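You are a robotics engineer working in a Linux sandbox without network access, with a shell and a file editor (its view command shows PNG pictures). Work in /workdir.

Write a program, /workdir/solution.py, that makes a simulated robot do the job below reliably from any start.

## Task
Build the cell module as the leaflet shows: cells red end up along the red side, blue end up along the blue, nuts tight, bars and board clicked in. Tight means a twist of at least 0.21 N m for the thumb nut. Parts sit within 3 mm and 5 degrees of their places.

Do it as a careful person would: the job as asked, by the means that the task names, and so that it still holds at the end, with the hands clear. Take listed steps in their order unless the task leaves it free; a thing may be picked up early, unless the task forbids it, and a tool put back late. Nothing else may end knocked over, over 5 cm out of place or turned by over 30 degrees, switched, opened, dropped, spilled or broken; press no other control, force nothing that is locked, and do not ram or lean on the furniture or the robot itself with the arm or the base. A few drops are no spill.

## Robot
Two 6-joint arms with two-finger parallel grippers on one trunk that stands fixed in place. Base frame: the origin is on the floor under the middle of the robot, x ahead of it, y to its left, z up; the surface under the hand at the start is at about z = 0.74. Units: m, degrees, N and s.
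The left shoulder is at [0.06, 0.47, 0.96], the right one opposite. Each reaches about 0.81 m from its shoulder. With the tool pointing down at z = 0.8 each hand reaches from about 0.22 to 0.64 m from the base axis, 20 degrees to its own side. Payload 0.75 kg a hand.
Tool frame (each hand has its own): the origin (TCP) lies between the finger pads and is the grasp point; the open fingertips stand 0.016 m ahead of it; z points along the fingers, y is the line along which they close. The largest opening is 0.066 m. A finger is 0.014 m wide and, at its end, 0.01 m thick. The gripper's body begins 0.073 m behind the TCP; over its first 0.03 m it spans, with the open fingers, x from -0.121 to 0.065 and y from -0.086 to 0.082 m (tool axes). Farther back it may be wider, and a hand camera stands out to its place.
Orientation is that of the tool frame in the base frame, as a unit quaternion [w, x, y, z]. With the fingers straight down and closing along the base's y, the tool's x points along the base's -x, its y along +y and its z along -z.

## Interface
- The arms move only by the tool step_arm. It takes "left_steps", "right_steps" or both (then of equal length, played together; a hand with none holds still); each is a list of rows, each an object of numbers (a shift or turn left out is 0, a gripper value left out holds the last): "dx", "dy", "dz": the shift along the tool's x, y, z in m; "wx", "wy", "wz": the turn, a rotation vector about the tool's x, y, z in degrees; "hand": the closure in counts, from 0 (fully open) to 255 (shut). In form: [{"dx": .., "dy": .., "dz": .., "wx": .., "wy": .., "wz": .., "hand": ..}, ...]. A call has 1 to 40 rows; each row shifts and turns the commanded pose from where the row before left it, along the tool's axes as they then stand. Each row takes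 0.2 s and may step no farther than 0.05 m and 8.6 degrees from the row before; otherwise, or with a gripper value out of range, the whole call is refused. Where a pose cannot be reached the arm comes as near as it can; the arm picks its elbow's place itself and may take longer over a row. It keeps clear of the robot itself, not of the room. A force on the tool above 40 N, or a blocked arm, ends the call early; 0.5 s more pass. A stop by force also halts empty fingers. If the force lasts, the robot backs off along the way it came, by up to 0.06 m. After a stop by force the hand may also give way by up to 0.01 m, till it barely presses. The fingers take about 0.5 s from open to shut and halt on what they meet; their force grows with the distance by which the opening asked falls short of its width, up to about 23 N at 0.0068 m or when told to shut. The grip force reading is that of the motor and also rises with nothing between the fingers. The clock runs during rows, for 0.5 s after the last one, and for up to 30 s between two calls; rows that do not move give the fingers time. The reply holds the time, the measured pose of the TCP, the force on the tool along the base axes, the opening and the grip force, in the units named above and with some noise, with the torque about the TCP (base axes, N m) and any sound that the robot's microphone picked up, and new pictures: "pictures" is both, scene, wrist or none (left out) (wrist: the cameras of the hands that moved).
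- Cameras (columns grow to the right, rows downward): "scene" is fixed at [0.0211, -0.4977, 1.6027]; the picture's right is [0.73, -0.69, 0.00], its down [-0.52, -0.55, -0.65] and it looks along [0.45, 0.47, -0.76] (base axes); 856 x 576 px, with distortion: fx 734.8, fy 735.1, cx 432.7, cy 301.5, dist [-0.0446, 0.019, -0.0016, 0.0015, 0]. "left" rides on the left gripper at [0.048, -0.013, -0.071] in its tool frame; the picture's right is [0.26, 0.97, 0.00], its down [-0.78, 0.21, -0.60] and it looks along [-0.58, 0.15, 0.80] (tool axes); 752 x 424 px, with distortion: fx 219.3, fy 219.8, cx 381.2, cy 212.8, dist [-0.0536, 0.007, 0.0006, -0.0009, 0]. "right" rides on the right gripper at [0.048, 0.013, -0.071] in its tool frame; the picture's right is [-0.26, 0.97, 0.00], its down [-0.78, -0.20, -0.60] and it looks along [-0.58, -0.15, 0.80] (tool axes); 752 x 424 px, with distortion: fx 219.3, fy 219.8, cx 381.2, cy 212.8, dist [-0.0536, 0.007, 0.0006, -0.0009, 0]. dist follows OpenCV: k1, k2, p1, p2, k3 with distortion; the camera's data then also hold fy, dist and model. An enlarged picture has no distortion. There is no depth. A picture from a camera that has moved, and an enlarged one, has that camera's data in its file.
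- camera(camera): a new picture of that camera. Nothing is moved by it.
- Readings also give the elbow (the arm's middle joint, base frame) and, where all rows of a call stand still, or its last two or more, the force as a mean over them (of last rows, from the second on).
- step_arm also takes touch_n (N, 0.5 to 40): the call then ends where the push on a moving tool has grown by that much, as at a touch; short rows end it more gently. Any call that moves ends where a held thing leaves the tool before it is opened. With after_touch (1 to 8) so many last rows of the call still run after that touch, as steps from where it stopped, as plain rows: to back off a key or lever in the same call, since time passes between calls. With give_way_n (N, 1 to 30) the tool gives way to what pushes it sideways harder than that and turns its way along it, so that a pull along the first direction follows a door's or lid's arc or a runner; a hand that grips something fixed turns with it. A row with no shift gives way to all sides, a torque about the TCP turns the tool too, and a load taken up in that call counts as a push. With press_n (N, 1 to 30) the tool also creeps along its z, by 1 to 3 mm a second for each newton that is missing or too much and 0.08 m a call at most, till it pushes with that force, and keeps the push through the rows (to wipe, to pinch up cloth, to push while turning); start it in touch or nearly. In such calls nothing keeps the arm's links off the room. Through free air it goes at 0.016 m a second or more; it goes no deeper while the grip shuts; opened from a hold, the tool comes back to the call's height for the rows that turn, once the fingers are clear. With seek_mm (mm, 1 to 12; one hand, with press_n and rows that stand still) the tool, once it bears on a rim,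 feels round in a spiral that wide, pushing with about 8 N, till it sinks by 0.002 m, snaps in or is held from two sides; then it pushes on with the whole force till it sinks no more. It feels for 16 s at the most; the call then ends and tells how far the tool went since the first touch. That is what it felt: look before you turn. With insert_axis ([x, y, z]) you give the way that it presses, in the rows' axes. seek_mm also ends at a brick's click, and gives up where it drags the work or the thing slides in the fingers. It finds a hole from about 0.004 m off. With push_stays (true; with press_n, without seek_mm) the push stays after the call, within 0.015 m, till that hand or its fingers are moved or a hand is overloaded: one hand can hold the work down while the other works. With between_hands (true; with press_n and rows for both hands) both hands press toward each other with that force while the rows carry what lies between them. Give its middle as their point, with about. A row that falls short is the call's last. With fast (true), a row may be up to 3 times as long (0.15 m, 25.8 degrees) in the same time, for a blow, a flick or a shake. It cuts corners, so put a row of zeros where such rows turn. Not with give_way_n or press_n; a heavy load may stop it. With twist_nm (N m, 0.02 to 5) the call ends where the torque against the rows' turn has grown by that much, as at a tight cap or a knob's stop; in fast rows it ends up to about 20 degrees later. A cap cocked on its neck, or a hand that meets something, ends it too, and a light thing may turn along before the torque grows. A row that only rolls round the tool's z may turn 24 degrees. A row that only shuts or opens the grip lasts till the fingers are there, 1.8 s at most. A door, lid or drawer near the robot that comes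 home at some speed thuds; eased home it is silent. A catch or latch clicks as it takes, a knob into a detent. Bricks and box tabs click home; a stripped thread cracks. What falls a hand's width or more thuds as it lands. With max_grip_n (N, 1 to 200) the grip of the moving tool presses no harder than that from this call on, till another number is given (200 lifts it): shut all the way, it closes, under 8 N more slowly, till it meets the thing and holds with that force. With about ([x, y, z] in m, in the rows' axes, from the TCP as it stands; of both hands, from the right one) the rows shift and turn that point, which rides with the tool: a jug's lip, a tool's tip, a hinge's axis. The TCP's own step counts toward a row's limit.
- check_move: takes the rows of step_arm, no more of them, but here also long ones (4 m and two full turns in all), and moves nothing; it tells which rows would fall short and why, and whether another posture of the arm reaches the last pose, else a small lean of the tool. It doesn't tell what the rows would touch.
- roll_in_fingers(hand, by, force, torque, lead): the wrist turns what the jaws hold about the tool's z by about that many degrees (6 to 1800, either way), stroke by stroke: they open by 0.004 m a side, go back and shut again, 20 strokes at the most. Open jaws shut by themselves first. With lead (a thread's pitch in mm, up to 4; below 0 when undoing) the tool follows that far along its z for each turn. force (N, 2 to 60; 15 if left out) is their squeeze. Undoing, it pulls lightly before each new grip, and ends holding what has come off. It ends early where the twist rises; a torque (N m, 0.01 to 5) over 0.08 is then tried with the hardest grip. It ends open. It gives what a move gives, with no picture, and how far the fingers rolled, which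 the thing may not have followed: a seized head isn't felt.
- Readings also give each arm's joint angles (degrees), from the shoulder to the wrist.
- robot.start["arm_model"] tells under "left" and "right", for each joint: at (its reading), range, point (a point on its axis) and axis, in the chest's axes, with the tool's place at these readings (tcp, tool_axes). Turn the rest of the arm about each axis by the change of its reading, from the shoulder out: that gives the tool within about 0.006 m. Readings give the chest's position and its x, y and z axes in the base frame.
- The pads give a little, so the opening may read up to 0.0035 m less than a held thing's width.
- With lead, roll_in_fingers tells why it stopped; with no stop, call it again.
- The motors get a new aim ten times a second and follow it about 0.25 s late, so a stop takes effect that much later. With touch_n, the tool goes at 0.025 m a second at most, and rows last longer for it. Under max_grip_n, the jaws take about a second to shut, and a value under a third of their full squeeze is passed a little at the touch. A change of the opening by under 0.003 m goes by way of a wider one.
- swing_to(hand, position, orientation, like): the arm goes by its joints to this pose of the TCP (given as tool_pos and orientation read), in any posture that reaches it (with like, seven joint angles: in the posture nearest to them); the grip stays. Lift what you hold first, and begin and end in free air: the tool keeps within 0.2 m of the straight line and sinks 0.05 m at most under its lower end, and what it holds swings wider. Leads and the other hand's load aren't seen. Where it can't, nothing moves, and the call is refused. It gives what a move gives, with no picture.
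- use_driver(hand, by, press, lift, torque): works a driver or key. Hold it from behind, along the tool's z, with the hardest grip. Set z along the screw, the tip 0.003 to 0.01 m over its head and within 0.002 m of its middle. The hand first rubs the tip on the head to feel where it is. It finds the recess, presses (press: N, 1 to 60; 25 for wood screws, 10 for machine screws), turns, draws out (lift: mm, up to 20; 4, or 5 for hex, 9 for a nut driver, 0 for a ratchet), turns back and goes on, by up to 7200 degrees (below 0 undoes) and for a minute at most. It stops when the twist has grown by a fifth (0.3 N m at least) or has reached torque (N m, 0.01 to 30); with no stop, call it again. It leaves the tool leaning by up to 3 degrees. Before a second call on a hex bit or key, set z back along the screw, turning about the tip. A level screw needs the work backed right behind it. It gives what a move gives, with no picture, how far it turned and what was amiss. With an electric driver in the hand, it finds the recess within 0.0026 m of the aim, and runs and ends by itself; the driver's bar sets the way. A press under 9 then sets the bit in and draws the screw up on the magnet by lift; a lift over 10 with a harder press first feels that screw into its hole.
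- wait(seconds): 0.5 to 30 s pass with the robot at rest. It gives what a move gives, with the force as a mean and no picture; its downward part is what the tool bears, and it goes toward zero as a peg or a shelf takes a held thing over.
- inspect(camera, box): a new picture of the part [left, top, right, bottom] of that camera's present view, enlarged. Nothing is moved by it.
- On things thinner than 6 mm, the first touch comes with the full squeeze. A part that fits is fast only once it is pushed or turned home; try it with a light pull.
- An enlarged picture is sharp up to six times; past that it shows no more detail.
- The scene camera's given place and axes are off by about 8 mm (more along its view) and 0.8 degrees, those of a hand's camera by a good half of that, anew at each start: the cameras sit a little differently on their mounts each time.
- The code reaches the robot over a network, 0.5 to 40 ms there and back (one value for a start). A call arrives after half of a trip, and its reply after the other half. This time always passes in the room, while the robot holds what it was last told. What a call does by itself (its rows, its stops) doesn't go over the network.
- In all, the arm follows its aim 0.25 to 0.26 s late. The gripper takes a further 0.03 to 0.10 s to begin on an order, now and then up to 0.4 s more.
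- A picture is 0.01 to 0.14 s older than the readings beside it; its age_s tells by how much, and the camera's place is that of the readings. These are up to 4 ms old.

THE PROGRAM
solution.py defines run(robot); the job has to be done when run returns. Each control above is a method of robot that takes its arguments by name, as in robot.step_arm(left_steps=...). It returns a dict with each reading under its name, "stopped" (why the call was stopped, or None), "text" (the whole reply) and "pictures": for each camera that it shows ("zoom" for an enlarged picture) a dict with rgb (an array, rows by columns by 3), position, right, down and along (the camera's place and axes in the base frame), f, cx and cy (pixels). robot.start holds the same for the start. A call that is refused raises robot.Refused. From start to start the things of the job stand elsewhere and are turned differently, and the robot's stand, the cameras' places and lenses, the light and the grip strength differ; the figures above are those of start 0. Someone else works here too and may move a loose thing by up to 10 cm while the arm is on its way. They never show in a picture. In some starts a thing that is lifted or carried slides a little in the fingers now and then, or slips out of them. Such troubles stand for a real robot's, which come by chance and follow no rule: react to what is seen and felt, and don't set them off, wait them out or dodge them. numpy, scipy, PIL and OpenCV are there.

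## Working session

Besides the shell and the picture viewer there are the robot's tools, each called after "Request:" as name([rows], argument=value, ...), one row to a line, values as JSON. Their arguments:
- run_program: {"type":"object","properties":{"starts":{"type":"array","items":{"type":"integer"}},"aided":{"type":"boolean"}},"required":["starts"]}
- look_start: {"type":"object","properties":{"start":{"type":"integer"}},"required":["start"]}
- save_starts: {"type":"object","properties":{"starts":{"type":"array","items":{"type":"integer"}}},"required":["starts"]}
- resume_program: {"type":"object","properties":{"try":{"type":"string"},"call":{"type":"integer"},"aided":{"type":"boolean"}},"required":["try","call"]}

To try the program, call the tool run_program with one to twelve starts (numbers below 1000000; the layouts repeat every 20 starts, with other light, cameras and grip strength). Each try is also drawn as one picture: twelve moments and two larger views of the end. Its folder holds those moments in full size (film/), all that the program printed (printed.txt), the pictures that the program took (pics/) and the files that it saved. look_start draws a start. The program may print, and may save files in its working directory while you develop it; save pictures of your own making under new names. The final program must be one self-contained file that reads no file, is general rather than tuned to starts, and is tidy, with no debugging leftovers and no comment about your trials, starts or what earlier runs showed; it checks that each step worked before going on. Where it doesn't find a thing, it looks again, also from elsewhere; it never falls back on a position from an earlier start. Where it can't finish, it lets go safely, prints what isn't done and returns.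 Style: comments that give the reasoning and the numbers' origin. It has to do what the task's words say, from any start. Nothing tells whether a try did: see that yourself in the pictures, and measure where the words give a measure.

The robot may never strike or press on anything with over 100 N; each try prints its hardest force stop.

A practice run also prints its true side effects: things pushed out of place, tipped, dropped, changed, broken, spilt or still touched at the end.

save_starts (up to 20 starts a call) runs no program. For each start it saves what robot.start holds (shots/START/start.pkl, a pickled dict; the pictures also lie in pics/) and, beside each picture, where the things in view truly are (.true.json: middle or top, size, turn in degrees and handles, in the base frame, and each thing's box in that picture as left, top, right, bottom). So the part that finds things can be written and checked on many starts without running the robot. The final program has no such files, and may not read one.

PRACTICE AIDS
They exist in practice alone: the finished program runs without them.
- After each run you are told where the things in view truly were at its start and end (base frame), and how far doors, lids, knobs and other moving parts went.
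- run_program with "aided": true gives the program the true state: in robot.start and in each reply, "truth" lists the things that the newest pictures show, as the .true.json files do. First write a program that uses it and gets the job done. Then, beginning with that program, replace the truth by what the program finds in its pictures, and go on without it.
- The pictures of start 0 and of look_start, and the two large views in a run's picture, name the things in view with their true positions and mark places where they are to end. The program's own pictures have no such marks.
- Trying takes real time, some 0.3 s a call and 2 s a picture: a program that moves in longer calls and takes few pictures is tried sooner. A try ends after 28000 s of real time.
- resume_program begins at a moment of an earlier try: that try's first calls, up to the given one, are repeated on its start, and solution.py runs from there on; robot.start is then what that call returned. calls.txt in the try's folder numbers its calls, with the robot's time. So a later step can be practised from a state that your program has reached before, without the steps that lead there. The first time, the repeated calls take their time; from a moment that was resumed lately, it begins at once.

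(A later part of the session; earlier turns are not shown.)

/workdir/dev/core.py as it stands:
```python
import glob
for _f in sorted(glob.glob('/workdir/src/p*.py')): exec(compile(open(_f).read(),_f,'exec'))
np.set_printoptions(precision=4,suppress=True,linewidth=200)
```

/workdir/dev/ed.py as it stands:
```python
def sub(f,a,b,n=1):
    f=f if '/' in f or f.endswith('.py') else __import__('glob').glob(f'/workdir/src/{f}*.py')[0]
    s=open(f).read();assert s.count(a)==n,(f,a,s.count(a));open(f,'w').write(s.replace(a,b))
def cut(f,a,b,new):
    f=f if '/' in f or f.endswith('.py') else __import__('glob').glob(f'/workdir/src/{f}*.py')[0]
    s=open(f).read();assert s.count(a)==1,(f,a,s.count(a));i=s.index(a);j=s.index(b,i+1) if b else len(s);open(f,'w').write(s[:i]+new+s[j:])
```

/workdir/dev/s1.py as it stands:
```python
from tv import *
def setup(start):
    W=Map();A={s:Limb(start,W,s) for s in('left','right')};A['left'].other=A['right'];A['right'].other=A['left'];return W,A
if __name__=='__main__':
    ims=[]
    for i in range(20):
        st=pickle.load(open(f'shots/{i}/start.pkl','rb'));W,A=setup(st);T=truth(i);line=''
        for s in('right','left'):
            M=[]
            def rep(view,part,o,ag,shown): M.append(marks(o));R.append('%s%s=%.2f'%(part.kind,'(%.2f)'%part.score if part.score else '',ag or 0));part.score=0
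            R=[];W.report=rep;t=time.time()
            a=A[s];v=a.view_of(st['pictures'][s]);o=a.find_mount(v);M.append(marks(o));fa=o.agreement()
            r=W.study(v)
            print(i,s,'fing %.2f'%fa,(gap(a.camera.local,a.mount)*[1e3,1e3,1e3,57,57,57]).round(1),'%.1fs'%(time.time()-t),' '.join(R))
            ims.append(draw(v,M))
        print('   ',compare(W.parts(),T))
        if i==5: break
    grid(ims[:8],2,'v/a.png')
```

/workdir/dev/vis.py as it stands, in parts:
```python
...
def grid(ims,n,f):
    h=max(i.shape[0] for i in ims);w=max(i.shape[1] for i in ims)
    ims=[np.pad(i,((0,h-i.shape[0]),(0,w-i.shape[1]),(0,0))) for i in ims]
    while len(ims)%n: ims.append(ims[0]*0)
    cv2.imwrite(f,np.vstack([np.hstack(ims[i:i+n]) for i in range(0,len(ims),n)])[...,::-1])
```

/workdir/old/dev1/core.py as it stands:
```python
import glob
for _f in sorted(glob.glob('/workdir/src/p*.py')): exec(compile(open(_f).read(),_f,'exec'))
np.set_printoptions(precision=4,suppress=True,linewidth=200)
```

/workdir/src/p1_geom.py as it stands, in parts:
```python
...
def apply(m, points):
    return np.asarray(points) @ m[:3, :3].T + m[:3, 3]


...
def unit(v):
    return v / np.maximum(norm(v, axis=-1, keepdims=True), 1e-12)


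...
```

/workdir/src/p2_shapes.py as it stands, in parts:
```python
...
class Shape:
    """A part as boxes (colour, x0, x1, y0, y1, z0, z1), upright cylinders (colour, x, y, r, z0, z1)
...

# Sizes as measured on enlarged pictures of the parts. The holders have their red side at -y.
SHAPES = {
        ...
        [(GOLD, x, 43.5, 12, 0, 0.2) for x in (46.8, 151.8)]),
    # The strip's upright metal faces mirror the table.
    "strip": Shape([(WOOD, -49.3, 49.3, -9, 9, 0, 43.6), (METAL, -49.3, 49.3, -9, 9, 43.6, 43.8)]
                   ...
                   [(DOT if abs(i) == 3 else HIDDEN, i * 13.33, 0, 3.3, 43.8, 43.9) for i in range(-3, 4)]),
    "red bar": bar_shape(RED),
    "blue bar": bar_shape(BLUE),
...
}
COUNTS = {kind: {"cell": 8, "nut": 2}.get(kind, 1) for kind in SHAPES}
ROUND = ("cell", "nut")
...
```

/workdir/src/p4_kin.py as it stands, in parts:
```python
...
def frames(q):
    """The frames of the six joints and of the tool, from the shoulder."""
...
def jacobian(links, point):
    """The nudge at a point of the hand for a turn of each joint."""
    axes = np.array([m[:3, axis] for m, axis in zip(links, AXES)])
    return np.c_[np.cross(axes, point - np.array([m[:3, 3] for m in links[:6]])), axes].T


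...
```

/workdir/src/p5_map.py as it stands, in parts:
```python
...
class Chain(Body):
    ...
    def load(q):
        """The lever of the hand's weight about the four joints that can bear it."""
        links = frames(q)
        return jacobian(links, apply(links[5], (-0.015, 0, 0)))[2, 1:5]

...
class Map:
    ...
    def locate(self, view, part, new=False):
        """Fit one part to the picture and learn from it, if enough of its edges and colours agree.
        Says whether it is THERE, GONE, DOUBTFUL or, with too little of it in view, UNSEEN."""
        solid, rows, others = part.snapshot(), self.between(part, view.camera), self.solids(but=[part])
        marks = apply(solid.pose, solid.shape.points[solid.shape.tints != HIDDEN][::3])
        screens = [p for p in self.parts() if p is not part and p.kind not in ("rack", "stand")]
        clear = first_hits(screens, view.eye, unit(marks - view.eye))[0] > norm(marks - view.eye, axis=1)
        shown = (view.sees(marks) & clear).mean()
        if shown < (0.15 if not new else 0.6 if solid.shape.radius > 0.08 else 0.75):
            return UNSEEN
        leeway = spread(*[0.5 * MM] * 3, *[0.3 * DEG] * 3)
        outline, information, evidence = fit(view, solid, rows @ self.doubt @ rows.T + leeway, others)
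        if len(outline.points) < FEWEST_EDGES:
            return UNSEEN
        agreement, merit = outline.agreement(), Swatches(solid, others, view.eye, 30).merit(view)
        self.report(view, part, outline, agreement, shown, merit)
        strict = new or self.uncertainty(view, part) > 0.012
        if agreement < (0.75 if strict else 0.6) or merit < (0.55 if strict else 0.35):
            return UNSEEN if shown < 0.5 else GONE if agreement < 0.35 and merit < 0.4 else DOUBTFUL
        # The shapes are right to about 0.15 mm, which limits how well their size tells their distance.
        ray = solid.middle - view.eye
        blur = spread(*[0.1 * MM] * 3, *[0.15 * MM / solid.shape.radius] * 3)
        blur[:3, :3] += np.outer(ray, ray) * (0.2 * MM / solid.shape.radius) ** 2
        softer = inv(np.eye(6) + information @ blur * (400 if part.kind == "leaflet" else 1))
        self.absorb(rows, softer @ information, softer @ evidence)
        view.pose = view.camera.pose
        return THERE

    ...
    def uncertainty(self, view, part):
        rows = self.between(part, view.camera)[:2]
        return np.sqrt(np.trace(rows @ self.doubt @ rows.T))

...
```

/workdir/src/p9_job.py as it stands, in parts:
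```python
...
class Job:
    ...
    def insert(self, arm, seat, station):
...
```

```bash
cd /workdir; cat > dev/f2.py <<'E'
import sys,pickle;sys.path.insert(0,'dev')
from core import *
im=np.full((750,1530,3),255,np.uint8);cols=[(255,0,0),(0,160,0),(0,0,255),(0,0,0)]
res={}
for s in range(3):
  L=pickle.load(open(f'runs/009_start{s}/L.pkl','rb'))
  for k in range(3):
    D=[l for l in L if l[0]==k and l[1]=='down']
    tr=np.array([(l[4]-l[5])/DEG for l in D]);q=np.array([l[5]/DEG for l in D]);key=[(l[2],l[3]) for l in D]
    J=jacobian(frames(D[0][5]),frames(D[0][5])[-1][:3,3]-[0,0,.05]);rad=unit(frames(D[0][5])[-1][:3,3]*[1,1,0])
    for c,kk in enumerate(sorted(set(key))):
        m=np.array([x==kk for x in key]);e=(tr[m]*DEG)@J[:3].T/MM
        res.setdefault(kk,[]).append(np.r_[tr[m].std(0),(e@rad).std(),e[:,2].std(),tr[m].mean(0)[[1,2,4]]])
        for i,j in enumerate((1,2,4)):
            x0=(s*3+k)*170;y0=i*250+125
            cv2.rectangle(im,(x0,y0-125),(x0+170,y0+125),(200,200,200));cv2.line(im,(x0,y0),(x0+170,y0),(200,200,200))
            for a,b in zip(q[m,j],tr[m,j]): cv2.circle(im,(int(x0+85+(a-q[:,j].mean())*30),int(y0-b*100)),3,cols[c],-1)
cv2.imwrite('v/a.png',im[...,::-1])
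for k,v in res.items(): print(k,np.round(np.mean(v,0),2))
E
python dev/f2.py
```

```text
(0.001, 0.006) [ 0.04  0.13  0.12  0.05  0.1   0.06  0.45  0.93 -0.33 -0.   -0.21]
(0.003, 0.006) [ 0.04  0.14  0.14  0.05  0.1   0.06  0.47  0.84 -0.31 -0.   -0.21]
(0.006, 0.006) [ 0.03  0.14  0.14  0.04  0.1   0.05  0.51  1.08 -0.34  0.04 -0.24]
(0.006, 0.018) [ 0.03  0.08  0.12  0.03  0.1   0.06  0.34  0.72 -0.3   0.04 -0.24]
```

View /workdir/v/a.png

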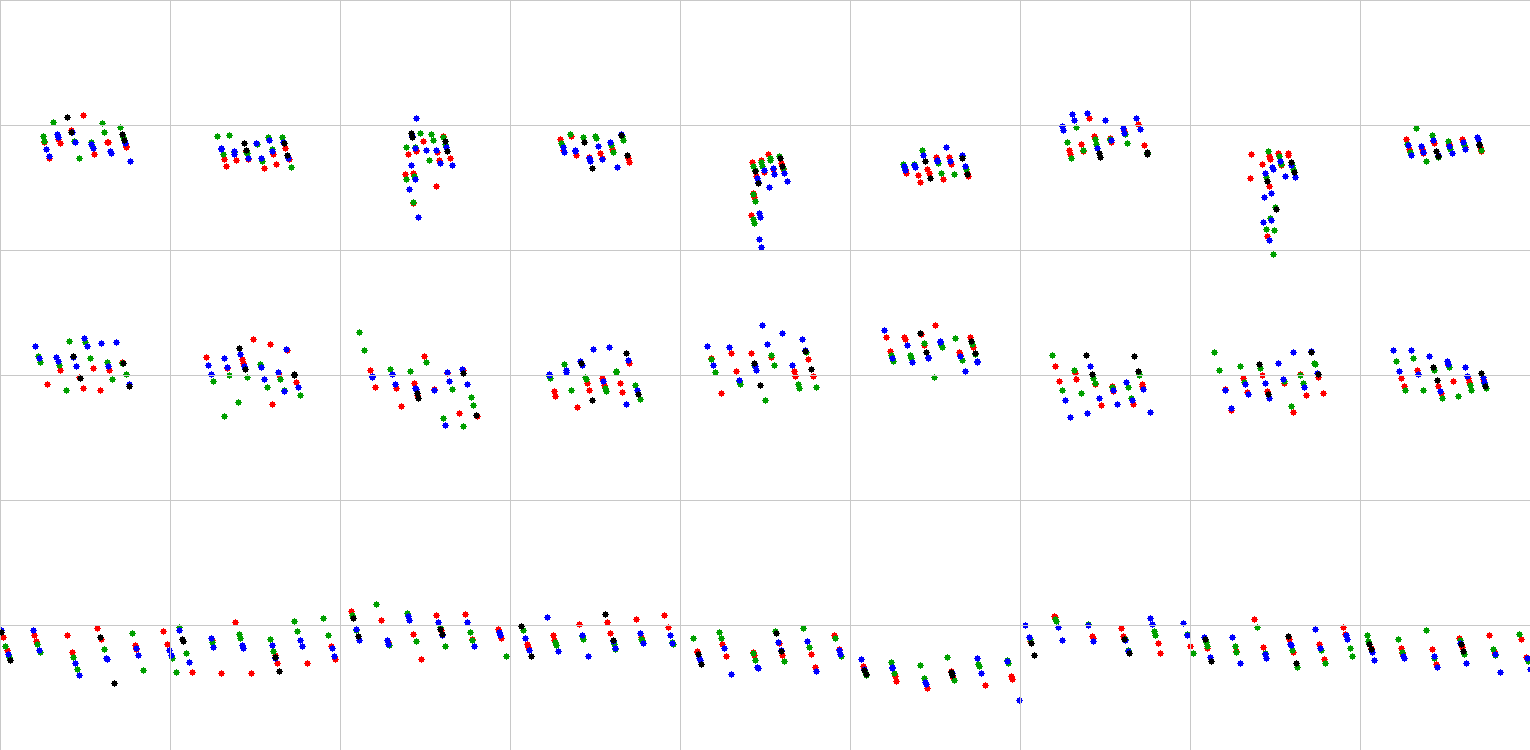

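```bash
cd /workdir; ls runs/008_start0/pics | head -40; cat dev/vis.py; cat runs/008_start0/pics/$(ls runs/008_start0/pics | grep json | tail -1); python - <<'E'
import sys,cv2,glob;sys.path.insert(0,'dev')
from vis import grid
ims=[]
for s,n in ((0,29),(0,39),(0,49),(0,66)):
    ims.append(cv2.imread(f'runs/008_start{s}/o{n:04d}.jpg')[...,::-1])
grid(ims,2,'v/a.png')
E
```

```text
000_left.json
000_left.png
000_right.json
000_right.png
000_scene.json
000_scene.png
006_zoom.json
006_zoom.png
009_zoom.json
009_zoom.png
012_zoom.json
012_zoom.png
015_zoom.json
015_zoom.png
018_zoom.json
018_zoom.png
023_zoom.json
023_zoom.png
025_zoom.json
025_zoom.png
028_zoom.json
028_zoom.png
030_zoom.json
030_zoom.png
033_zoom.json
033_zoom.png
036_zoom.json
036_zoom.png
039_zoom.json
039_zoom.png
049_zoom.json
049_zoom.png
051_zoom.json
051_zoom.png
059_zoom.json
059_zoom.png
063_zoom.json
063_zoom.png
072_zoom.json
072_zoom.png
import numpy as np,cv2,json,pickle
from kin import *
def camT(p): return T(np.array([p['right'],p['down'],p['along']]).T,p['position'])
def proj(p,X,C=None):
    C=camT(p) if C is None else C
    Y=(np.atleast_2d(X)-C[:3,3])@C[:3,:3];x=Y[:,0]/Y[:,2];y=Y[:,1]/Y[:,2]
    d=p.get('dist')
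    if d is not None:
        r=x*x+y*y;k=1+d[0]*r+d[1]*r*r+d[4]*r**3
        x,y=x*k+2*d[2]*x*y+d[3]*(r+2*x*x),y*k+d[2]*(r+2*y*y)+2*d[3]*x*y
    return np.c_[p['f']*x+p['cx'],p.get('fy',p['f'])*y+p['cy']]
def loadpic(f):
    p=json.load(open(f[:-4]+'.json'));p['rgb']=cv2.imread(f)[...,::-1].copy();return p
def grid(ims,n,f):
    h=max(i.shape[0] for i in ims);w=max(i.shape[1] for i in ims)
    ims=[np.pad(i,((0,h-i.shape[0]),(0,w-i.shape[1]),(0,0))) for i in ims]
    while len(ims)%n: ims.append(ims[0]*0)
    cv2.imwrite(f,np.vstack([np.hstack(ims[i:i+n]) for i in range(0,len(ims),n)])[...,::-1])
{"position": [0.4433, -0.0998, 0.912], "right": [-0.3334, -0.9417, 0.0468], "down": [-0.5831, 0.2449, 0.7746], "along": [-0.7408, 0.231, -0.6307], "f": 325.7, "cx": 376.1, "cy": 348.1, "age_s": 0.049}
```

View /workdir/v/a.png

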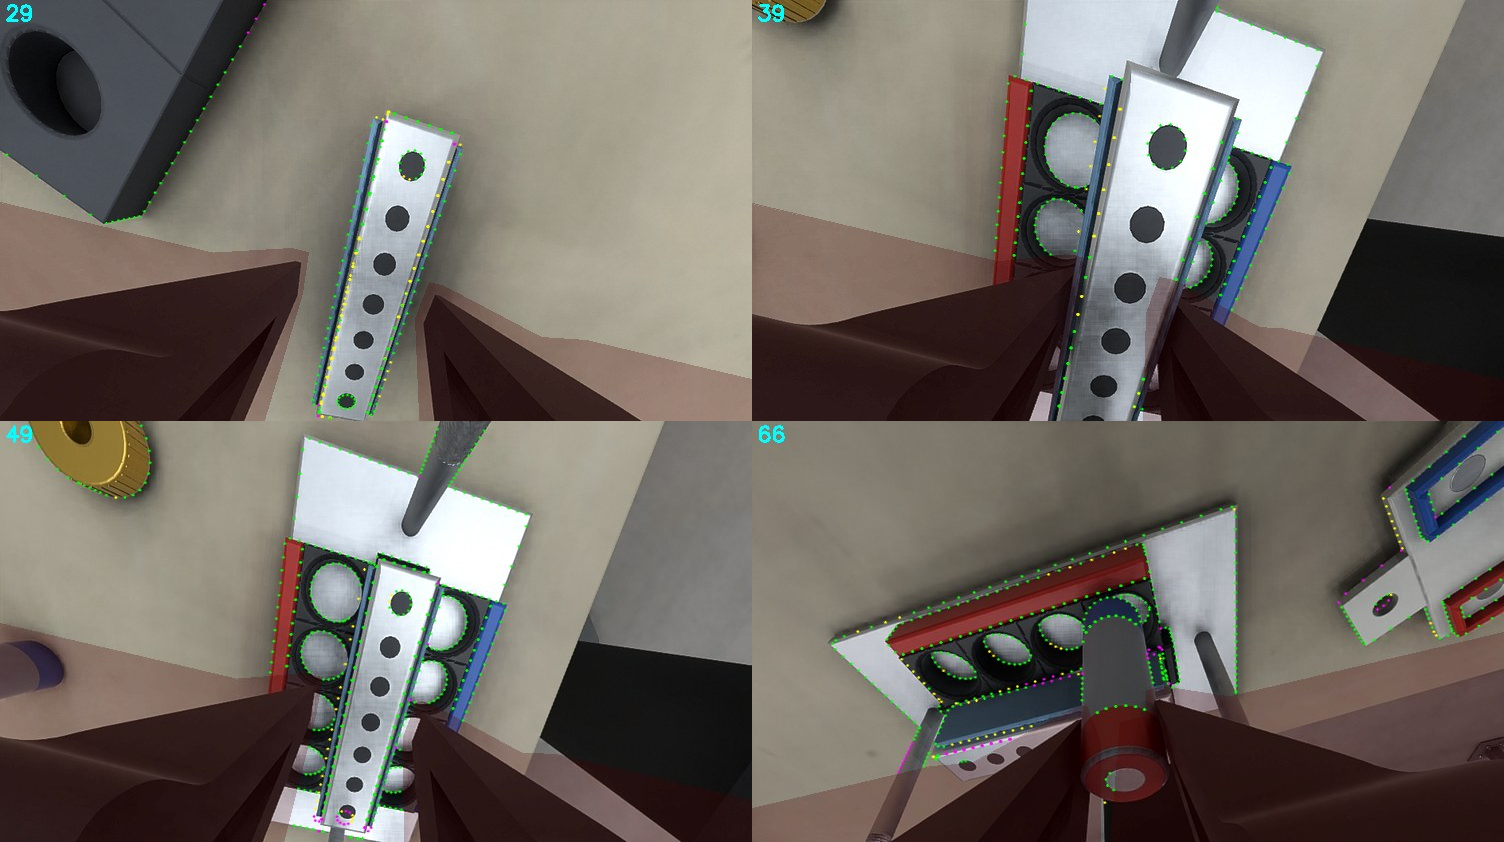

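```bash
cd /workdir; python - <<'E'
import json,glob
seen=set()
for f in sorted(glob.glob('shots/*/pics/*scene.true.json'))[:6]:
    d=json.load(open(f))
    for t in (d if isinstance(d,list) else d.get('things',d)):
        n=t.get('name')
        if n not in seen: seen.add(n);print(t)
E
cat dev/dims.py; cat dev/meas.py | head -50; cat dev/d1.py
```

```text
{'name': 'black cell holder', 'centre': [0.356, -0.038, 0.788], 'size': [0.172, 0.092, 0.097], 'yaw': 84.0, 'tilt': 0, 'foot_top_z': [0.74, 0.837], 'box': [320, 325, 393, 438]}
{'name': 'round cell', 'centre': [0.339, 0.288, 0.775], 'size': [0.021, 0.021, 0.07], 'yaw': 59.0, 'tilt': 0, 'foot_top_z': [0.74, 0.81], 'box': [223, 247, 246, 286]}
{'name': 'cooling strip', 'centre': [0.527, 0.107, 0.762], 'size': [0.1, 0.025, 0.044], 'yaw': 43.0, 'tilt': 0, 'foot_top_z': [0.74, 0.784]}
{'name': 'white top holder', 'centre': [0.372, -0.243, 0.756], 'size': [0.164, 0.078, 0.032], 'yaw': -62.0, 'tilt': 0, 'foot_top_z': [0.74, 0.772], 'box': [444, 471, 563, 521]}
{'name': 'thumb nut', 'centre': [0.463, -0.114, 0.749], 'size': [0.03, 0.03, 0.019], 'yaw': 174.0, 'tilt': 0, 'foot_top_z': [0.74, 0.759], 'box': [464, 374, 486, 397]}
{'name': 'red collector bar', 'centre': [0.49, -0.405, 0.755], 'size': [0.1, 0.014, 0.031], 'yaw': 101.0, 'tilt': 0, 'foot_top_z': [0.74, 0.771], 'box': [618, 490, 698, 547]}
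{'name': 'blue collector bar', 'centre': [0.593, -0.28, 0.755], 'size': [0.1, 0.014, 0.031], 'yaw': -79.0, 'tilt': 0, 'foot_top_z': [0.74, 0.771], 'box': [591, 384, 663, 431]}
{'name': 'green monitor board', 'centre': [0.502, -0.183, 0.764], 'size': [0.04, 0.007, 0.036], 'yaw': -88.0, 'tilt': 0, 'foot_top_z': [0.746, 0.782], 'box': [517, 379, 544, 409]}
D0=dict(
 holder=dict(bx=86,by=46,bz=5,rx=52,ry0=10.5,ry1=37.5,rz=18,sy=44,sx=52,sz=18,ex0=51,ex1=56,hx0=13,hx1=39,hy=24,hr=11.2,tx=70,tr=4,tz=97),
 top=dict(px=57.5,py=39,pz0=8,pz1=14,kx=53,ky=37.5,ex=82,ey=14,hx=70,hr=4.7,fx1=53,fx0=50.4,fy0=17,fy1=19.7,fy2=34.5,fy3=37.3,fz=20,ox=25,oy=7,oz=32,lx=20.7,ly=2.2),
 strip=dict(x=50,y=9.5,z=44,px=47,py=12.5,pz0=18,pz1=41,pitch=13,r=3.3),
 nut=dict(r=15,z0=6,z1=19,cr=10,hr=4.5),
 bar=dict(x=50,y=7,z0=2,z1=10,pr=6.5,pz=25,tr=3,tz=31),
 board=dict(x=20,y=2,z=36,cx=8,cy=3.5,cz0=12,cz1=28),
 stand=dict(x=34,y=20,z=4,sx=25,sy=8,sz=14),
 cell=dict(r=10.5,z0=13,z1=57,z=70,br=4.6),
 rack=dict(x=100,y=55,z=22,hr=12))
from types import SimpleNamespace as N
from core import *
def make(kind,D):
    k={'redbar':'bar','bluebar':'bar'}.get(kind,kind);d=N(**D[k]);S=SIDES
    if k=='holder': return Shape([(METAL,-d.bx,d.bx,-d.by,d.by,0,d.bz)]+[(BLACK,-d.rx,d.rx,s*d.ry0,s*d.ry1,d.bz,d.rz) for s in S]+[(BLACK,s*d.ex0,s*d.ex1,-d.ry0,d.ry0,d.bz,d.rz) for s in S]+[(c,-d.sx,d.sx,s*d.ry1,s*d.sy,d.bz,d.sz) for s,c in((-1,RED),(1,BLUE))],
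        [(METAL,s*d.tx,0,d.tr,d.bz,d.tz) for s in S],[(s*x,t*d.hy,d.hr,d.bz,d.rz) for s in S for t in S for x in(d.hx0,d.hx1)])
    if k=='top': return Shape([(WHITE,-d.px,d.px,-d.py,d.py,d.pz0,d.pz1),(HIDDEN,-d.kx,d.kx,-d.ky,d.ky,0,d.pz0),(WHITE,-d.ex,d.ex,-d.ey,d.ey,d.pz0,d.pz1),(WHITE,-d.ox,d.ox,-d.oy,d.oy,d.pz1,d.oz),(HIDDEN,-d.lx,d.lx,-d.ly,d.ly,d.oz,d.oz+.1)]+
        [b for s,c in((-1,RED),(1,BLUE)) for b in[(c,-d.fx1,d.fx1,s*d.fy0,s*d.fy1,d.pz1,d.fz),(c,-d.fx1,d.fx1,s*d.fy2,s*d.fy3,d.pz1,d.fz)]+[(c,t*d.fx0,t*d.fx1,s*d.fy1,s*d.fy2,d.pz1,d.fz) for t in S]],[],[(s*d.hx,0,d.hr,d.pz0,d.pz1) for s in S])
    if k=='strip': return Shape([(METAL,-d.x,d.x,-d.y,d.y,0,d.z),(PAD,-d.px,d.px,-d.py,d.py,d.pz0,d.pz1)],[(DOT,i*d.pitch,0,d.r,d.z,d.z+.1) for i in range(-3,4)])
    if k=='nut': return Shape([],[(GOLD,0,0,d.r,d.z0,d.z1),(HIDDEN,0,0,d.cr,0,d.z0),(HIDDEN,0,0,d.hr,d.z1,d.z1+.1)])
    if k=='bar':
        c=RED if kind=='redbar' else BLUE
        return Shape([(COPPER,-d.x,d.x,-d.y,d.y,0,d.z0),(c,-d.x,d.x,-d.y,d.y,d.z0,d.z1)],[(c,0,0,d.pr,d.z1,d.pz),(COPPER,0,0,d.tr,d.pz,d.tz)])
    if k=='board': return Shape([(GREEN,-d.x,d.x,-d.y,d.y,0,d.z),(BLACK,-d.cx,d.cx,-d.cy,d.cy,d.cz0,d.cz1)])
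    if k=='stand': return Shape([(SLATE,-d.x,d.x,-d.y,d.y,0,d.z),(SLATE,-d.sx,d.sx,-d.sy,d.sy,d.z,d.sz)])
    if k=='cell': return Shape([],[(BLUE,0,0,d.r,0,d.z0),(GREY,0,0,d.r,d.z0,d.z1),(RED,0,0,d.r,d.z1,d.z),(METAL,0,0,d.br,d.z,d.z+.1),(METAL,0,0,d.br,-.1,0)])
    if k=='rack': return Shape([(SLATE,-d.x,d.x,-d.y,d.y,0,d.z)],[],[(x,y,d.hr,5,d.z) for x in(-75,-25,25,75) for y in(-27.5,27.5)])
import sys;sys.path.insert(0,'dev')
from vis import *
from scipy.optimize import least_squares
def setup(i,p,name,anch,near=None):
    Th=json.load(open(f'shots/{i}/pics/000_scene.true.json'))['things']
    t=min([t for t in Th if t['name']==name],key=lambda t:np.linalg.norm(proj(p,t['centre'])[0]-anch[0][1]))
    O=T(Rz(np.radians(t['yaw'])),[*t['centre'][:2],.74])
    C0=inv(O)@camT(p)
    def C(x): return T(Rz(x[2]),[x[0],x[1],x[3]])@C0
    r=least_squares(lambda x:np.r_[np.concatenate([proj(p,np.array(a)/1e3,C(x))[0]-u for a,u in anch]),x[2]*100,x[3]*100],np.zeros(4))
    print(name,r.x,r.fun.round(1));Cc=C(r.x)
    def ray(u): return Cc[:3,:3]@np.array([(u[0]-p['cx'])/p['f'],(u[1]-p['cy'])/p['f'],1])
    def onz(u,z): d=ray(u);return ((Cc[:3,3]+d*(z/1e3-Cc[2,3])/d[2])*1e3).round(1)
    def vert(u,xy): d=ray(u);s=(np.array(xy[:2])/1e3-Cc[:2,3])@d[:2]/(d[:2]@d[:2]);return ((Cc[:3,3]+d*s)*1e3).round(1)
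    return onz,vert
L=pickle.load(open('runs/005_start12/log.pkl','rb'));P={e['tag']:e['pic'] for e in L}
def sh(u,a=856,b=0): return np.array(u)-[a,b]
onz,vert=setup(12,P['black cell holder'],'black cell holder',[((-86,-46,5),sh((1277,491))),((-86,46,5),sh((1063,408))),((86,-46,5),sh((1501,294))),((86,46,5),sh((1304,229)))])
print('base bottom',vert(sh((1277,503)),(-86,-46)))
s=onz(sh((1192,430)),5);print('stud',s,vert(sh((1198,211)),s),vert(sh((1196,259)),s),onz(sh((1182,430)),5),onz(sh((1203,430)),5))
a=onz(sh((1323,446)),5);h=vert(sh((1323,416)),a);print('stripe',a,h,onz(sh((1306,439)),5),onz(sh((1461,297)),h[2]))
for u in [(1294,383),(1330,351),(1365,323),(1398,295),(1184,341),(1224,313),(1258,286),(1292,259),(1265,383),(1323,383)]: print(onz(sh(u),h[2]),end='')
print('\nendblock',onz(sh((1238,420)),5),onz(sh((1238,390)),h[2]),onz(sh((1247,383)),h[2]),onz(sh((1338,259)),h[2]),onz(sh((1372,272)),h[2]),onz(sh((1345,254)),h[2]),onz(sh((1335,287)),5),onz(sh((1360,296)),5))
Z=[loadpic(f'runs/003_start1/pics/{k:03d}_zoom.png') for k in range(9,15)]
onz,vert=setup(1,Z[1],'white top holder',[((-70,0,14),sh((1400,92))),((70,0,14),sh((1154,470)))])
for n,u,z in [('ear',(1088,482),14),('ear',(1180,528),14),('ear',(1222,460),14),('ear',(1138,413),14),('plate',(1056,374),14),('plate',(1309,494),14),('plate',(1499,176),14),
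 ('redout',(1066,349),19),('redout',(1132,378),19),('redout',(1324,99),19),('redout',(1265,75),19),('redin',(1080,346),19),('redin',(1127,367),19),('dot',(1130,338),14),('dot',(1180,266),14),('dot',(1226,198),14),('dot',(1271,132),14),('dotedge',(1146,338),14),('hole',(1172,470),14),
 ('hous',(1217,294),32),('hous',(1262,311),32),('hous',(1351,174),32),('hous',(1308,156),32),('housb',(1217,327),14),('housb',(1262,347),14),('slot',(1241,288),32),('slot',(1255,290),32),('slot',(1323,178),32)]: print(n,onz(sh(u),z),end='; ')
print();a=onz(sh((1180,528)),14);print('earbot',vert(sh((1180,541)),a));a=onz(sh((1309,494)),14);print('platebot',vert(sh((1309,506)),a));a=onz(sh((1132,392)),14);print('frame',a,vert(sh((1132,378)),a))
onz,vert=setup(1,Z[2],'cooling strip',[((39,0,44),sh((230,750),0,576)),((-39,0,44),sh((662,843),0,576))])
for u in [(188,707),(717,821),(711,897),(170,781),(230,750),(248,750),(301,765)]: print(onz(sh(u,0,576),44),end='')
print(onz(sh((143,930),0,576),0),onz(sh((669,1046),0,576),0),[vert(sh(u,0,576),xy) for u,xy in [((178,803),(48,12.5)),((162,881),(48,12.5)),((696,916),(-48,12.5)),((675,995),(-48,12.5))]])
onz,vert=setup(1,Z[3],'thumb nut',[((0,0,19),sh((1086,857),856,576))])
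e=onz(sh((1086,908),856,576),19);print(e,onz(sh((1109,857),856,576),19),onz(sh((1158,860),856,576),19),vert(sh((1086,952),856,576),e))
onz,vert=setup(1,Z[3],'green monitor board',[((-20,0,42),sh((1476,692),856,576)),((20,0,42),sh((1484,820),856,576))])
for u,z in [((1467,692),42),((1486,692),42),((1375,1005),0),((1567,1013),0),((1367,773),4),((1550,780),4),((1375,990),4),((1433,962),4),((1511,965),4),((1432,933),14),((1512,936),14),((1427,763),14)]: print(onz(sh(u,856,576),z),end='')
onz,vert=setup(1,Z[4],'blue collector bar',[((0,0,31),sh((601,1449),0,1152))])
a=onz(sh((581,1668),0,1152),0);print(a,onz(sh((633,1668),0,1152),0),vert(sh((581,1647),0,1152),a),vert(sh((581,1663),0,1152),a),vert(sh((599,1463),0,1152),(0,0)),onz(sh((577,1465),0,1152),26),onz(sh((621,1465),0,1152),26),onz(sh((611,1449),0,1152),31))
onz,vert=setup(1,Z[5],'round cell',[((0,0,70),sh((1058,1546),856,1152))])
e=onz(sh((1058,1565),856,1152),70);print(e,onz(sh((1070,1546),856,1152),70),[vert(sh(u,856,1152),e) for u in[(1061,1595),(1067,1689),(1069,1717)]])
onz,vert=setup(1,Z[5],'round cell',[((0,0,75),sh((1267,1408),856,1152))])
a=onz(sh((1490,1675),856,1152),0);h=vert(sh((1492,1630),856,1152),a);print(a,h,[onz(sh(u,856,1152),h[2]) for u in[(1198,1371),(1452,1366),(1272,1597),(1415,1594),(1445,1594)]])
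from s2 import *
import sys
def go(i,verbose):
    st,log=load(i);W,A=setup(st);T=truth(i);ims=[];t0=time.time()
    for n,(s,pic,_,op) in enumerate(log):
        M=[];R=[]
        def rep(view,part,o,ag,shown,me):
            M.append(marks(o))
            if part is not None and (getattr(part,'score',0) or ag<.7 or me<.55): R.append('%s%s=%.2f/%.2f'%(part.kind,'(%.2f)'%part.score if getattr(part,'score',0) else '',ag,me));part.score=0
        W.report=rep;t=time.time();a=A[s];a.other.follow(op);v=a.view_of(pic)
        if n%5==0: a.find_mount(v)
        r=W.study(v)
        if verbose: print(n,s[0],'%.1fs'%(time.time()-t),len(r),' '.join(R))
        ims.append(draw(v,M))
    print(i,'%.0fs'%(time.time()-t0),'LACK',{k:W.lacks(k) for k in SHAPES if W.lacks(k)},compare(W.parts(),T),[(p.pose[:2,3].round(2),round(yaw_of(p.pose)/DEG)) for p in W.parts('leaflet')])
    if verbose: grid(ims[:6],2,'v/a.png');grid(ims[6:],2,'v/b.png')
if __name__=='__main__':
  if len(sys.argv)>1: go(int(sys.argv[1]),1)
  else:
    for i in STARTS: go(i,0)
```

```bash
cd /workdir; python - <<'E'
import sys,cv2,glob;sys.path.insert(0,'dev')
from vis import grid
f=sorted(glob.glob('runs/008_start0/pics/*zoom.png'));print([x[-12:-9] for x in f])
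a=cv2.imread('runs/008_start0/pics/039_zoom.png')[...,::-1]
b=cv2.imread('runs/003_start1/pics/011_zoom.png')[...,::-1]
print(a.shape,b.shape)
grid([cv2.resize(a[90:424,280:500],None,fx=2.6,fy=2.6,interpolation=cv2.INTER_CUBIC),cv2.resize(b[80:500,120:740],None,fx=1.6,fy=1.6,interpolation=cv2.INTER_CUBIC)],2,'v/a.png')
E
```

```text
['006', '009', '012', '015', '018', '023', '025', '028', '030', '033', '036', '039', '049', '051', '059', '063', '072', '074', '083', '085', '090', '094']
(421, 752, 3) (575, 856, 3)
```

View /workdir/v/a.png

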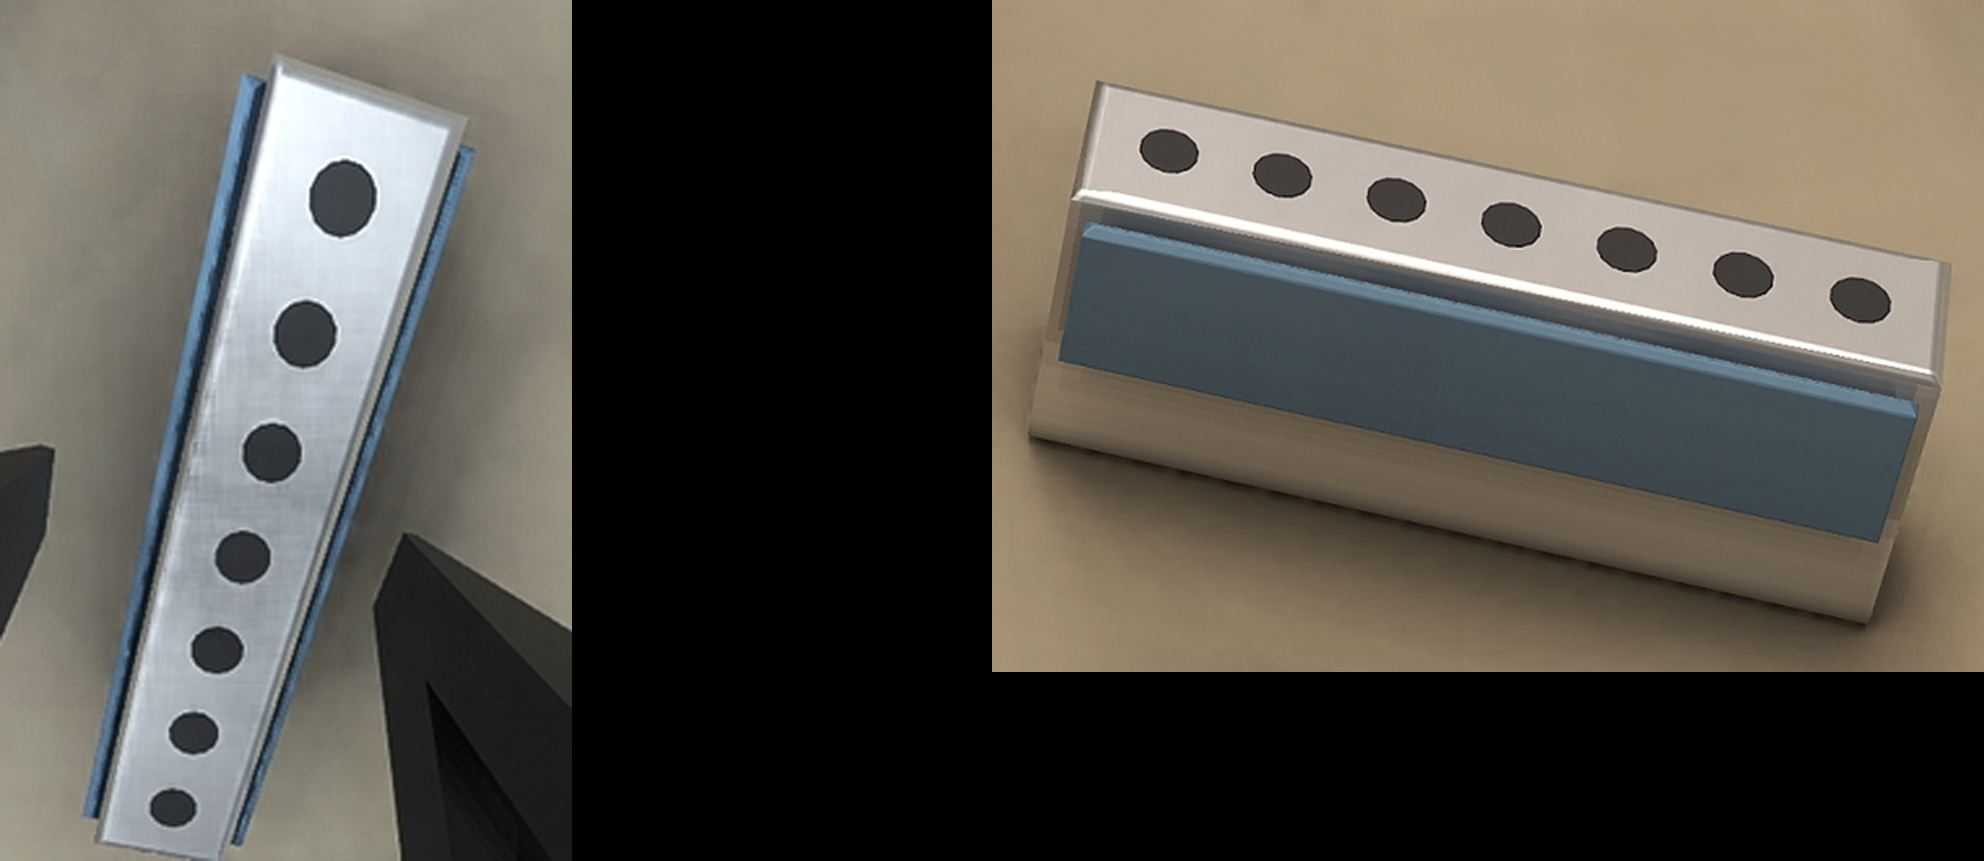

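```bash
cd /workdir; cat > dev/m2.py <<'E'
import sys,json;sys.path.insert(0,'dev')
from core import *
from scipy.optimize import least_squares
A=json.load(open('runs/008_start0/pics/039_zoom.json'));B=json.load(open('runs/003_start1/pics/011_zoom.json'))
ua=lambda u:(np.array(u)+.5)/2.6-.5+[280,90];ub=lambda u:(np.array(u)-[992,0]+.5)/1.6-.5+[120,80]
def pts(d):
    p,y,px,pz0,pz1,zt=d
    a=[((p*(3-i),0,44.1),u) for i,u in enumerate([(343,198),(305,333),(272,453),(243,557),(217,650),(194,733),(173,807)])]
    a+=[((50,y,zt),(275,53)),((50,-y,zt),(468,117)),((-50,y,zt),(96,841)),((px,12.5,pz1),(243,73)),((px,-12.5,pz1),(475,149)),((-px,12.5,pz1),(84,816)),((-px,-12.5,pz1),(242,847))]
    b=[((p*(i-3),0,44.1),u) for i,u in enumerate([(1169,151),(1283,175),(1397,200),(1511,225),(1627,249),(1743,274),(1860,300)])]
    b+=[((-50,y,zt),(1098,81)),((50,y,zt),(1951,263)),((50,-y,zt),(1940,386)),((-50,-y,zt),(1072,199)),((-50,-y,44-zt),(1029,436)),((50,-y,44-zt),(1868,624)),((-px,-12.5,pz1),(1083,235)),((px,-12.5,pz1),(1914,418)),((-px,-12.5,pz0),(1059,360)),((px,-12.5,pz0),(1878,542))]
    return a,b
def res(d):
    out=[]
    for P,c,f in zip(pts(d),(A,B),(ua,ub)):
        X=np.array([p for p,_ in P],float);U=np.array([f(u) for _,u in P]);K=np.array([[c['f'],0,c['cx']],[0,c['f'],c['cy']],[0,0,1]])
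        ok,r,t=cv2.solvePnP(X,U,K,None,flags=cv2.SOLVEPNP_SQPNP);r,t=cv2.solvePnPRefineLM(X,U,K,None,r,t,(3,200,1e-14))
        out.append((cv2.projectPoints(X,r,t,K,None)[0][:,0]-U).ravel())
    return np.concatenate(out)
r=least_squares(res,[13.33,9.5,48,18,39,43.5],diff_step=1e-3);print(r.x,r.fun.round(1))
E
python dev/m2.py
```

```text
[13.3658  9.9294 47.9935 18.093  39.9461 43.0684] [-0.1 -0.1  0.   0.2  0.  -0.3  0.  -0.   0.1 -0.   0.1  0.   0.2  0.4 -0.1 -0.  -0.2 -0.1 -0.4  0.3  0.   0.2  0.4  0.1 -0.2 -0.3  0.2 -0.4  0.2 -0.  -0.3  0.2 -0.4 -0.1  0.1 -0.3 -0.3  0.2 -0.1
  0.2 -0.  -0.3 -0.2 -0.  -0.3  0.1  0.2  0.5  0.1 -0.5  0.4 -0.1 -0.2  0.1 -0.4  0.3  0.9 -0.3  0.5  0.1 -0.2 -0. ]
```

```bash
cd /workdir; df -h . | tail -1; du -sh runs shots
PYTHONPATH=dev python - <<'E'
from ed import *
sub('p2','''# Sizes as measured on''','''def strip_shape(dots):
    """The strip's bevels and upright faces mirror whatever is near, so only its face, its pads and
    its foot, which mirrors the table, can be told by colour."""
    return Shape([(WOOD, -50, 50, -10, 10, 0, 18), (HIDDEN, -50, 50, -10, 10, 18, 43), (METAL, -49, 49, -9, 9, 43, 44)]
                 + [(PAD, -48, 48, s * 10, s * 12.4, 18, 39.8) for s in SIDES],
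                 [(DOT if i in dots else HIDDEN, i * 13.33, 0, 3.4, 44, 44.1) for i in range(-3, 4)])


# Sizes as measured on''')
cut('p2','''    # The strip's upright metal faces''','''    "red bar": bar_shape''','''    "strip": strip_shape((-3, 3)),
''')
sub('p2','''COUNTS = {''','''# The strip's row of dots also fits one dot along, so all seven count only once its place is known.
CLOSE_UPS = {"strip": strip_shape(range(-3, 4))}
COUNTS = {''')
sub('p5','''        marks = apply(solid.pose, solid.shape.points''','''        if not new and self.uncertainty(view, part) < 5 * MM:
            solid.shape = CLOSE_UPS.get(part.kind, part.shape)
        marks = apply(solid.pose, solid.shape.points''')
E
python dev/d1.py
```

```text
/dev/vda        252G  2.5G   79G   4% /
573M	runs
93M	shots
0 17s LACK {} holder:0.2 top:0.4 rack:0.2 strip:0.3 red bar:1.0 blue bar:0.6 board:0.6 stand:0.5 nut:0.5 nut:0.3 cell:0.3 cell:0.3 cell:0.3 cell:0.7 cell:0.3 cell:0.3 cell:0.7 cell:0.4 | gauge 1.7mm -0.08deg [(array([ 0.73, -0.05]), -93)]
2 14s LACK {} holder:0.7 top:0.9 rack:0.5 strip:0.1 red bar:0.6 blue bar:1.5 board:0.5 stand:0.4 nut:0.6 nut:0.5 cell:0.2 cell:0.5 cell:0.5 cell:0.4 cell:0.3 cell:0.5 cell:0.4 cell:1.0 | gauge 3.1mm 0.54deg [(array([ 0.74, -0.05]), -92)]
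3 12s LACK {} holder:0.3 top:0.6 rack:49.6 strip:0.1 red bar:1.0 blue bar:0.6 board:0.5 stand:0.5 nut:0.5 nut:1.1 cell:0.5 cell:0.6 cell:0.4 cell:0.4 cell:0.3 cell:0.3 cell:0.9 cell:0.7 | gauge 9.4mm 1.38deg [(array([ 0.69, -0.02]), -90)]
6 13s LACK {} holder:0.5 top:1.0 rack:0.4 strip:1.1 red bar:1.3 blue bar:0.8 board:0.3 stand:0.3 nut:0.8 nut:0.6 cell:0.5 cell:0.6 cell:0.7 cell:0.6 cell:0.7 cell:0.3 cell:0.4 cell:0.5 | gauge 1.6mm 0.39deg [(array([ 0.74, -0.12]), -101)]
9 14s LACK {} holder:0.4 top:0.6 rack:50.2 strip:0.0 red bar:0.8 blue bar:0.7 board:0.6 stand:0.5 nut:0.5 nut:0.2 cell:0.3 cell:0.4 cell:0.6 cell:1.0 cell:1.0 cell:0.7 cell:0.8 cell:0.5 | gauge 5.3mm -0.28deg [(array([ 0.65, -0.01]), -100)]
13 17s LACK {} holder:0.3 top:1.7 rack:50.3 strip:0.3 red bar:0.7 blue bar:1.0 board:0.2 stand:0.2 nut:1.3 nut:0.5 cell:0.7 cell:0.2 cell:0.2 cell:0.2 cell:0.2 cell:0.5 cell:0.3 cell:1.0 | gauge 6.9mm -0.51deg [(array([ 0.74, -0.07]), -91)]
15 15s LACK {} holder:0.2 top:0.1 rack:1.0 strip:0.7 red bar:0.1 blue bar:0.1 board:1.2 stand:1.0 nut:0.7 nut:0.5 cell:0.6 cell:0.4 cell:0.2 cell:0.5 cell:0.7 cell:1.0 cell:0.3 cell:0.4 | gauge 6.3mm -0.44deg [(array([ 0.66, -0.12]), -85)]
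18 13s LACK {} holder:0.1 top:0.8 rack:0.8 strip:0.5 red bar:0.3 blue bar:0.4 board:0.5 stand:0.5 nut:0.4 nut:0.4 cell:0.8 cell:0.3 cell:0.8 cell:0.4 cell:0.3 cell:0.3 cell:0.7 cell:0.4 | gauge 4.4mm 0.42deg [(array([ 0.71, -0.05]), -84)]
```

```bash
cd /workdir; cat dev/s2.py; grep -n "rack" -r dev/s1.py dev/tv.py | head
```

```text
from tv import *
from s1 import setup
import glob
STARTS=[0,2,3,6,9,13,15,18]
def load(i): return pickle.load(open(f'/workdir/runs/007_start{i}/log.pkl','rb'))
if __name__=='__main__':
  ims=[];V=[]
  for i in STARTS:
    st,log=load(i);W,A=setup(st)
    for p in truth(i):
        big=p.kind in('rack','stand');W.add(p,spread(*[.002 if big else .0004]*2,.0002,.001,.001,.3*DEG))
    W.discover=lambda *a:None;W.remove=lambda b:None
    for n,(s,pic,_,op) in enumerate(log):
        M=[];R=[]
        def rep(view,part,o,ag,shown): M.append(marks(o));R.append('%s=%.2f'%(part.kind if part else 'fing',ag or 0))
        W.report=rep;t=time.time();a=A[s];a.other.follow(op);v=a.view_of(pic)
        if n%5==0: a.find_mount(v)
        r=W.study(v)
        if i in(0,2): print(i,s[0],(gap(a.camera.local,a.mount)*[1e3,1e3,1e3,57,57,57]).round(1),'%.1fs'%(time.time()-t),' '.join(R))
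        if i==2: ims.append(draw(v,M))
        v.maps={};V.append((i,s,v.pose,v.f,v.centre,v.rgb,v.free,v.wood,[(p.kind,p.pose) for p in W.parts()],a.tool.pose))
    print(i,[(gap(a.camera.local,a.mount)*[1e3,1e3,1e3,57,57,57]).round(1) for a in A.values()])
  grid(ims[:8],2,'v/a.png');pickle.dump(V,open('dev/V.pkl','wb'))
dev/tv.py:7:NAME={'black cell holder':'holder','round cell':'cell','cooling strip':'strip','white top holder':'top','thumb nut':'nut','red collector bar':'red bar','blue collector bar':'blue bar','green monitor board':'board','cell rack':'rack'}
dev/tv.py:16:    if not any(p.kind=='rack' for p in P):
dev/tv.py:18:        P.append(Part('rack',pose(R,R@[x,u[:,1].min()+.0275,.74])))
dev/tv.py:36:            if norm(t.pose[:2,3]-p.pose[:2,3])<.04 and p.kind not in('rack','stand'): A.append(complex(*p.pose[:2,3]));B.append(complex(*t.pose[:2,3]))
```

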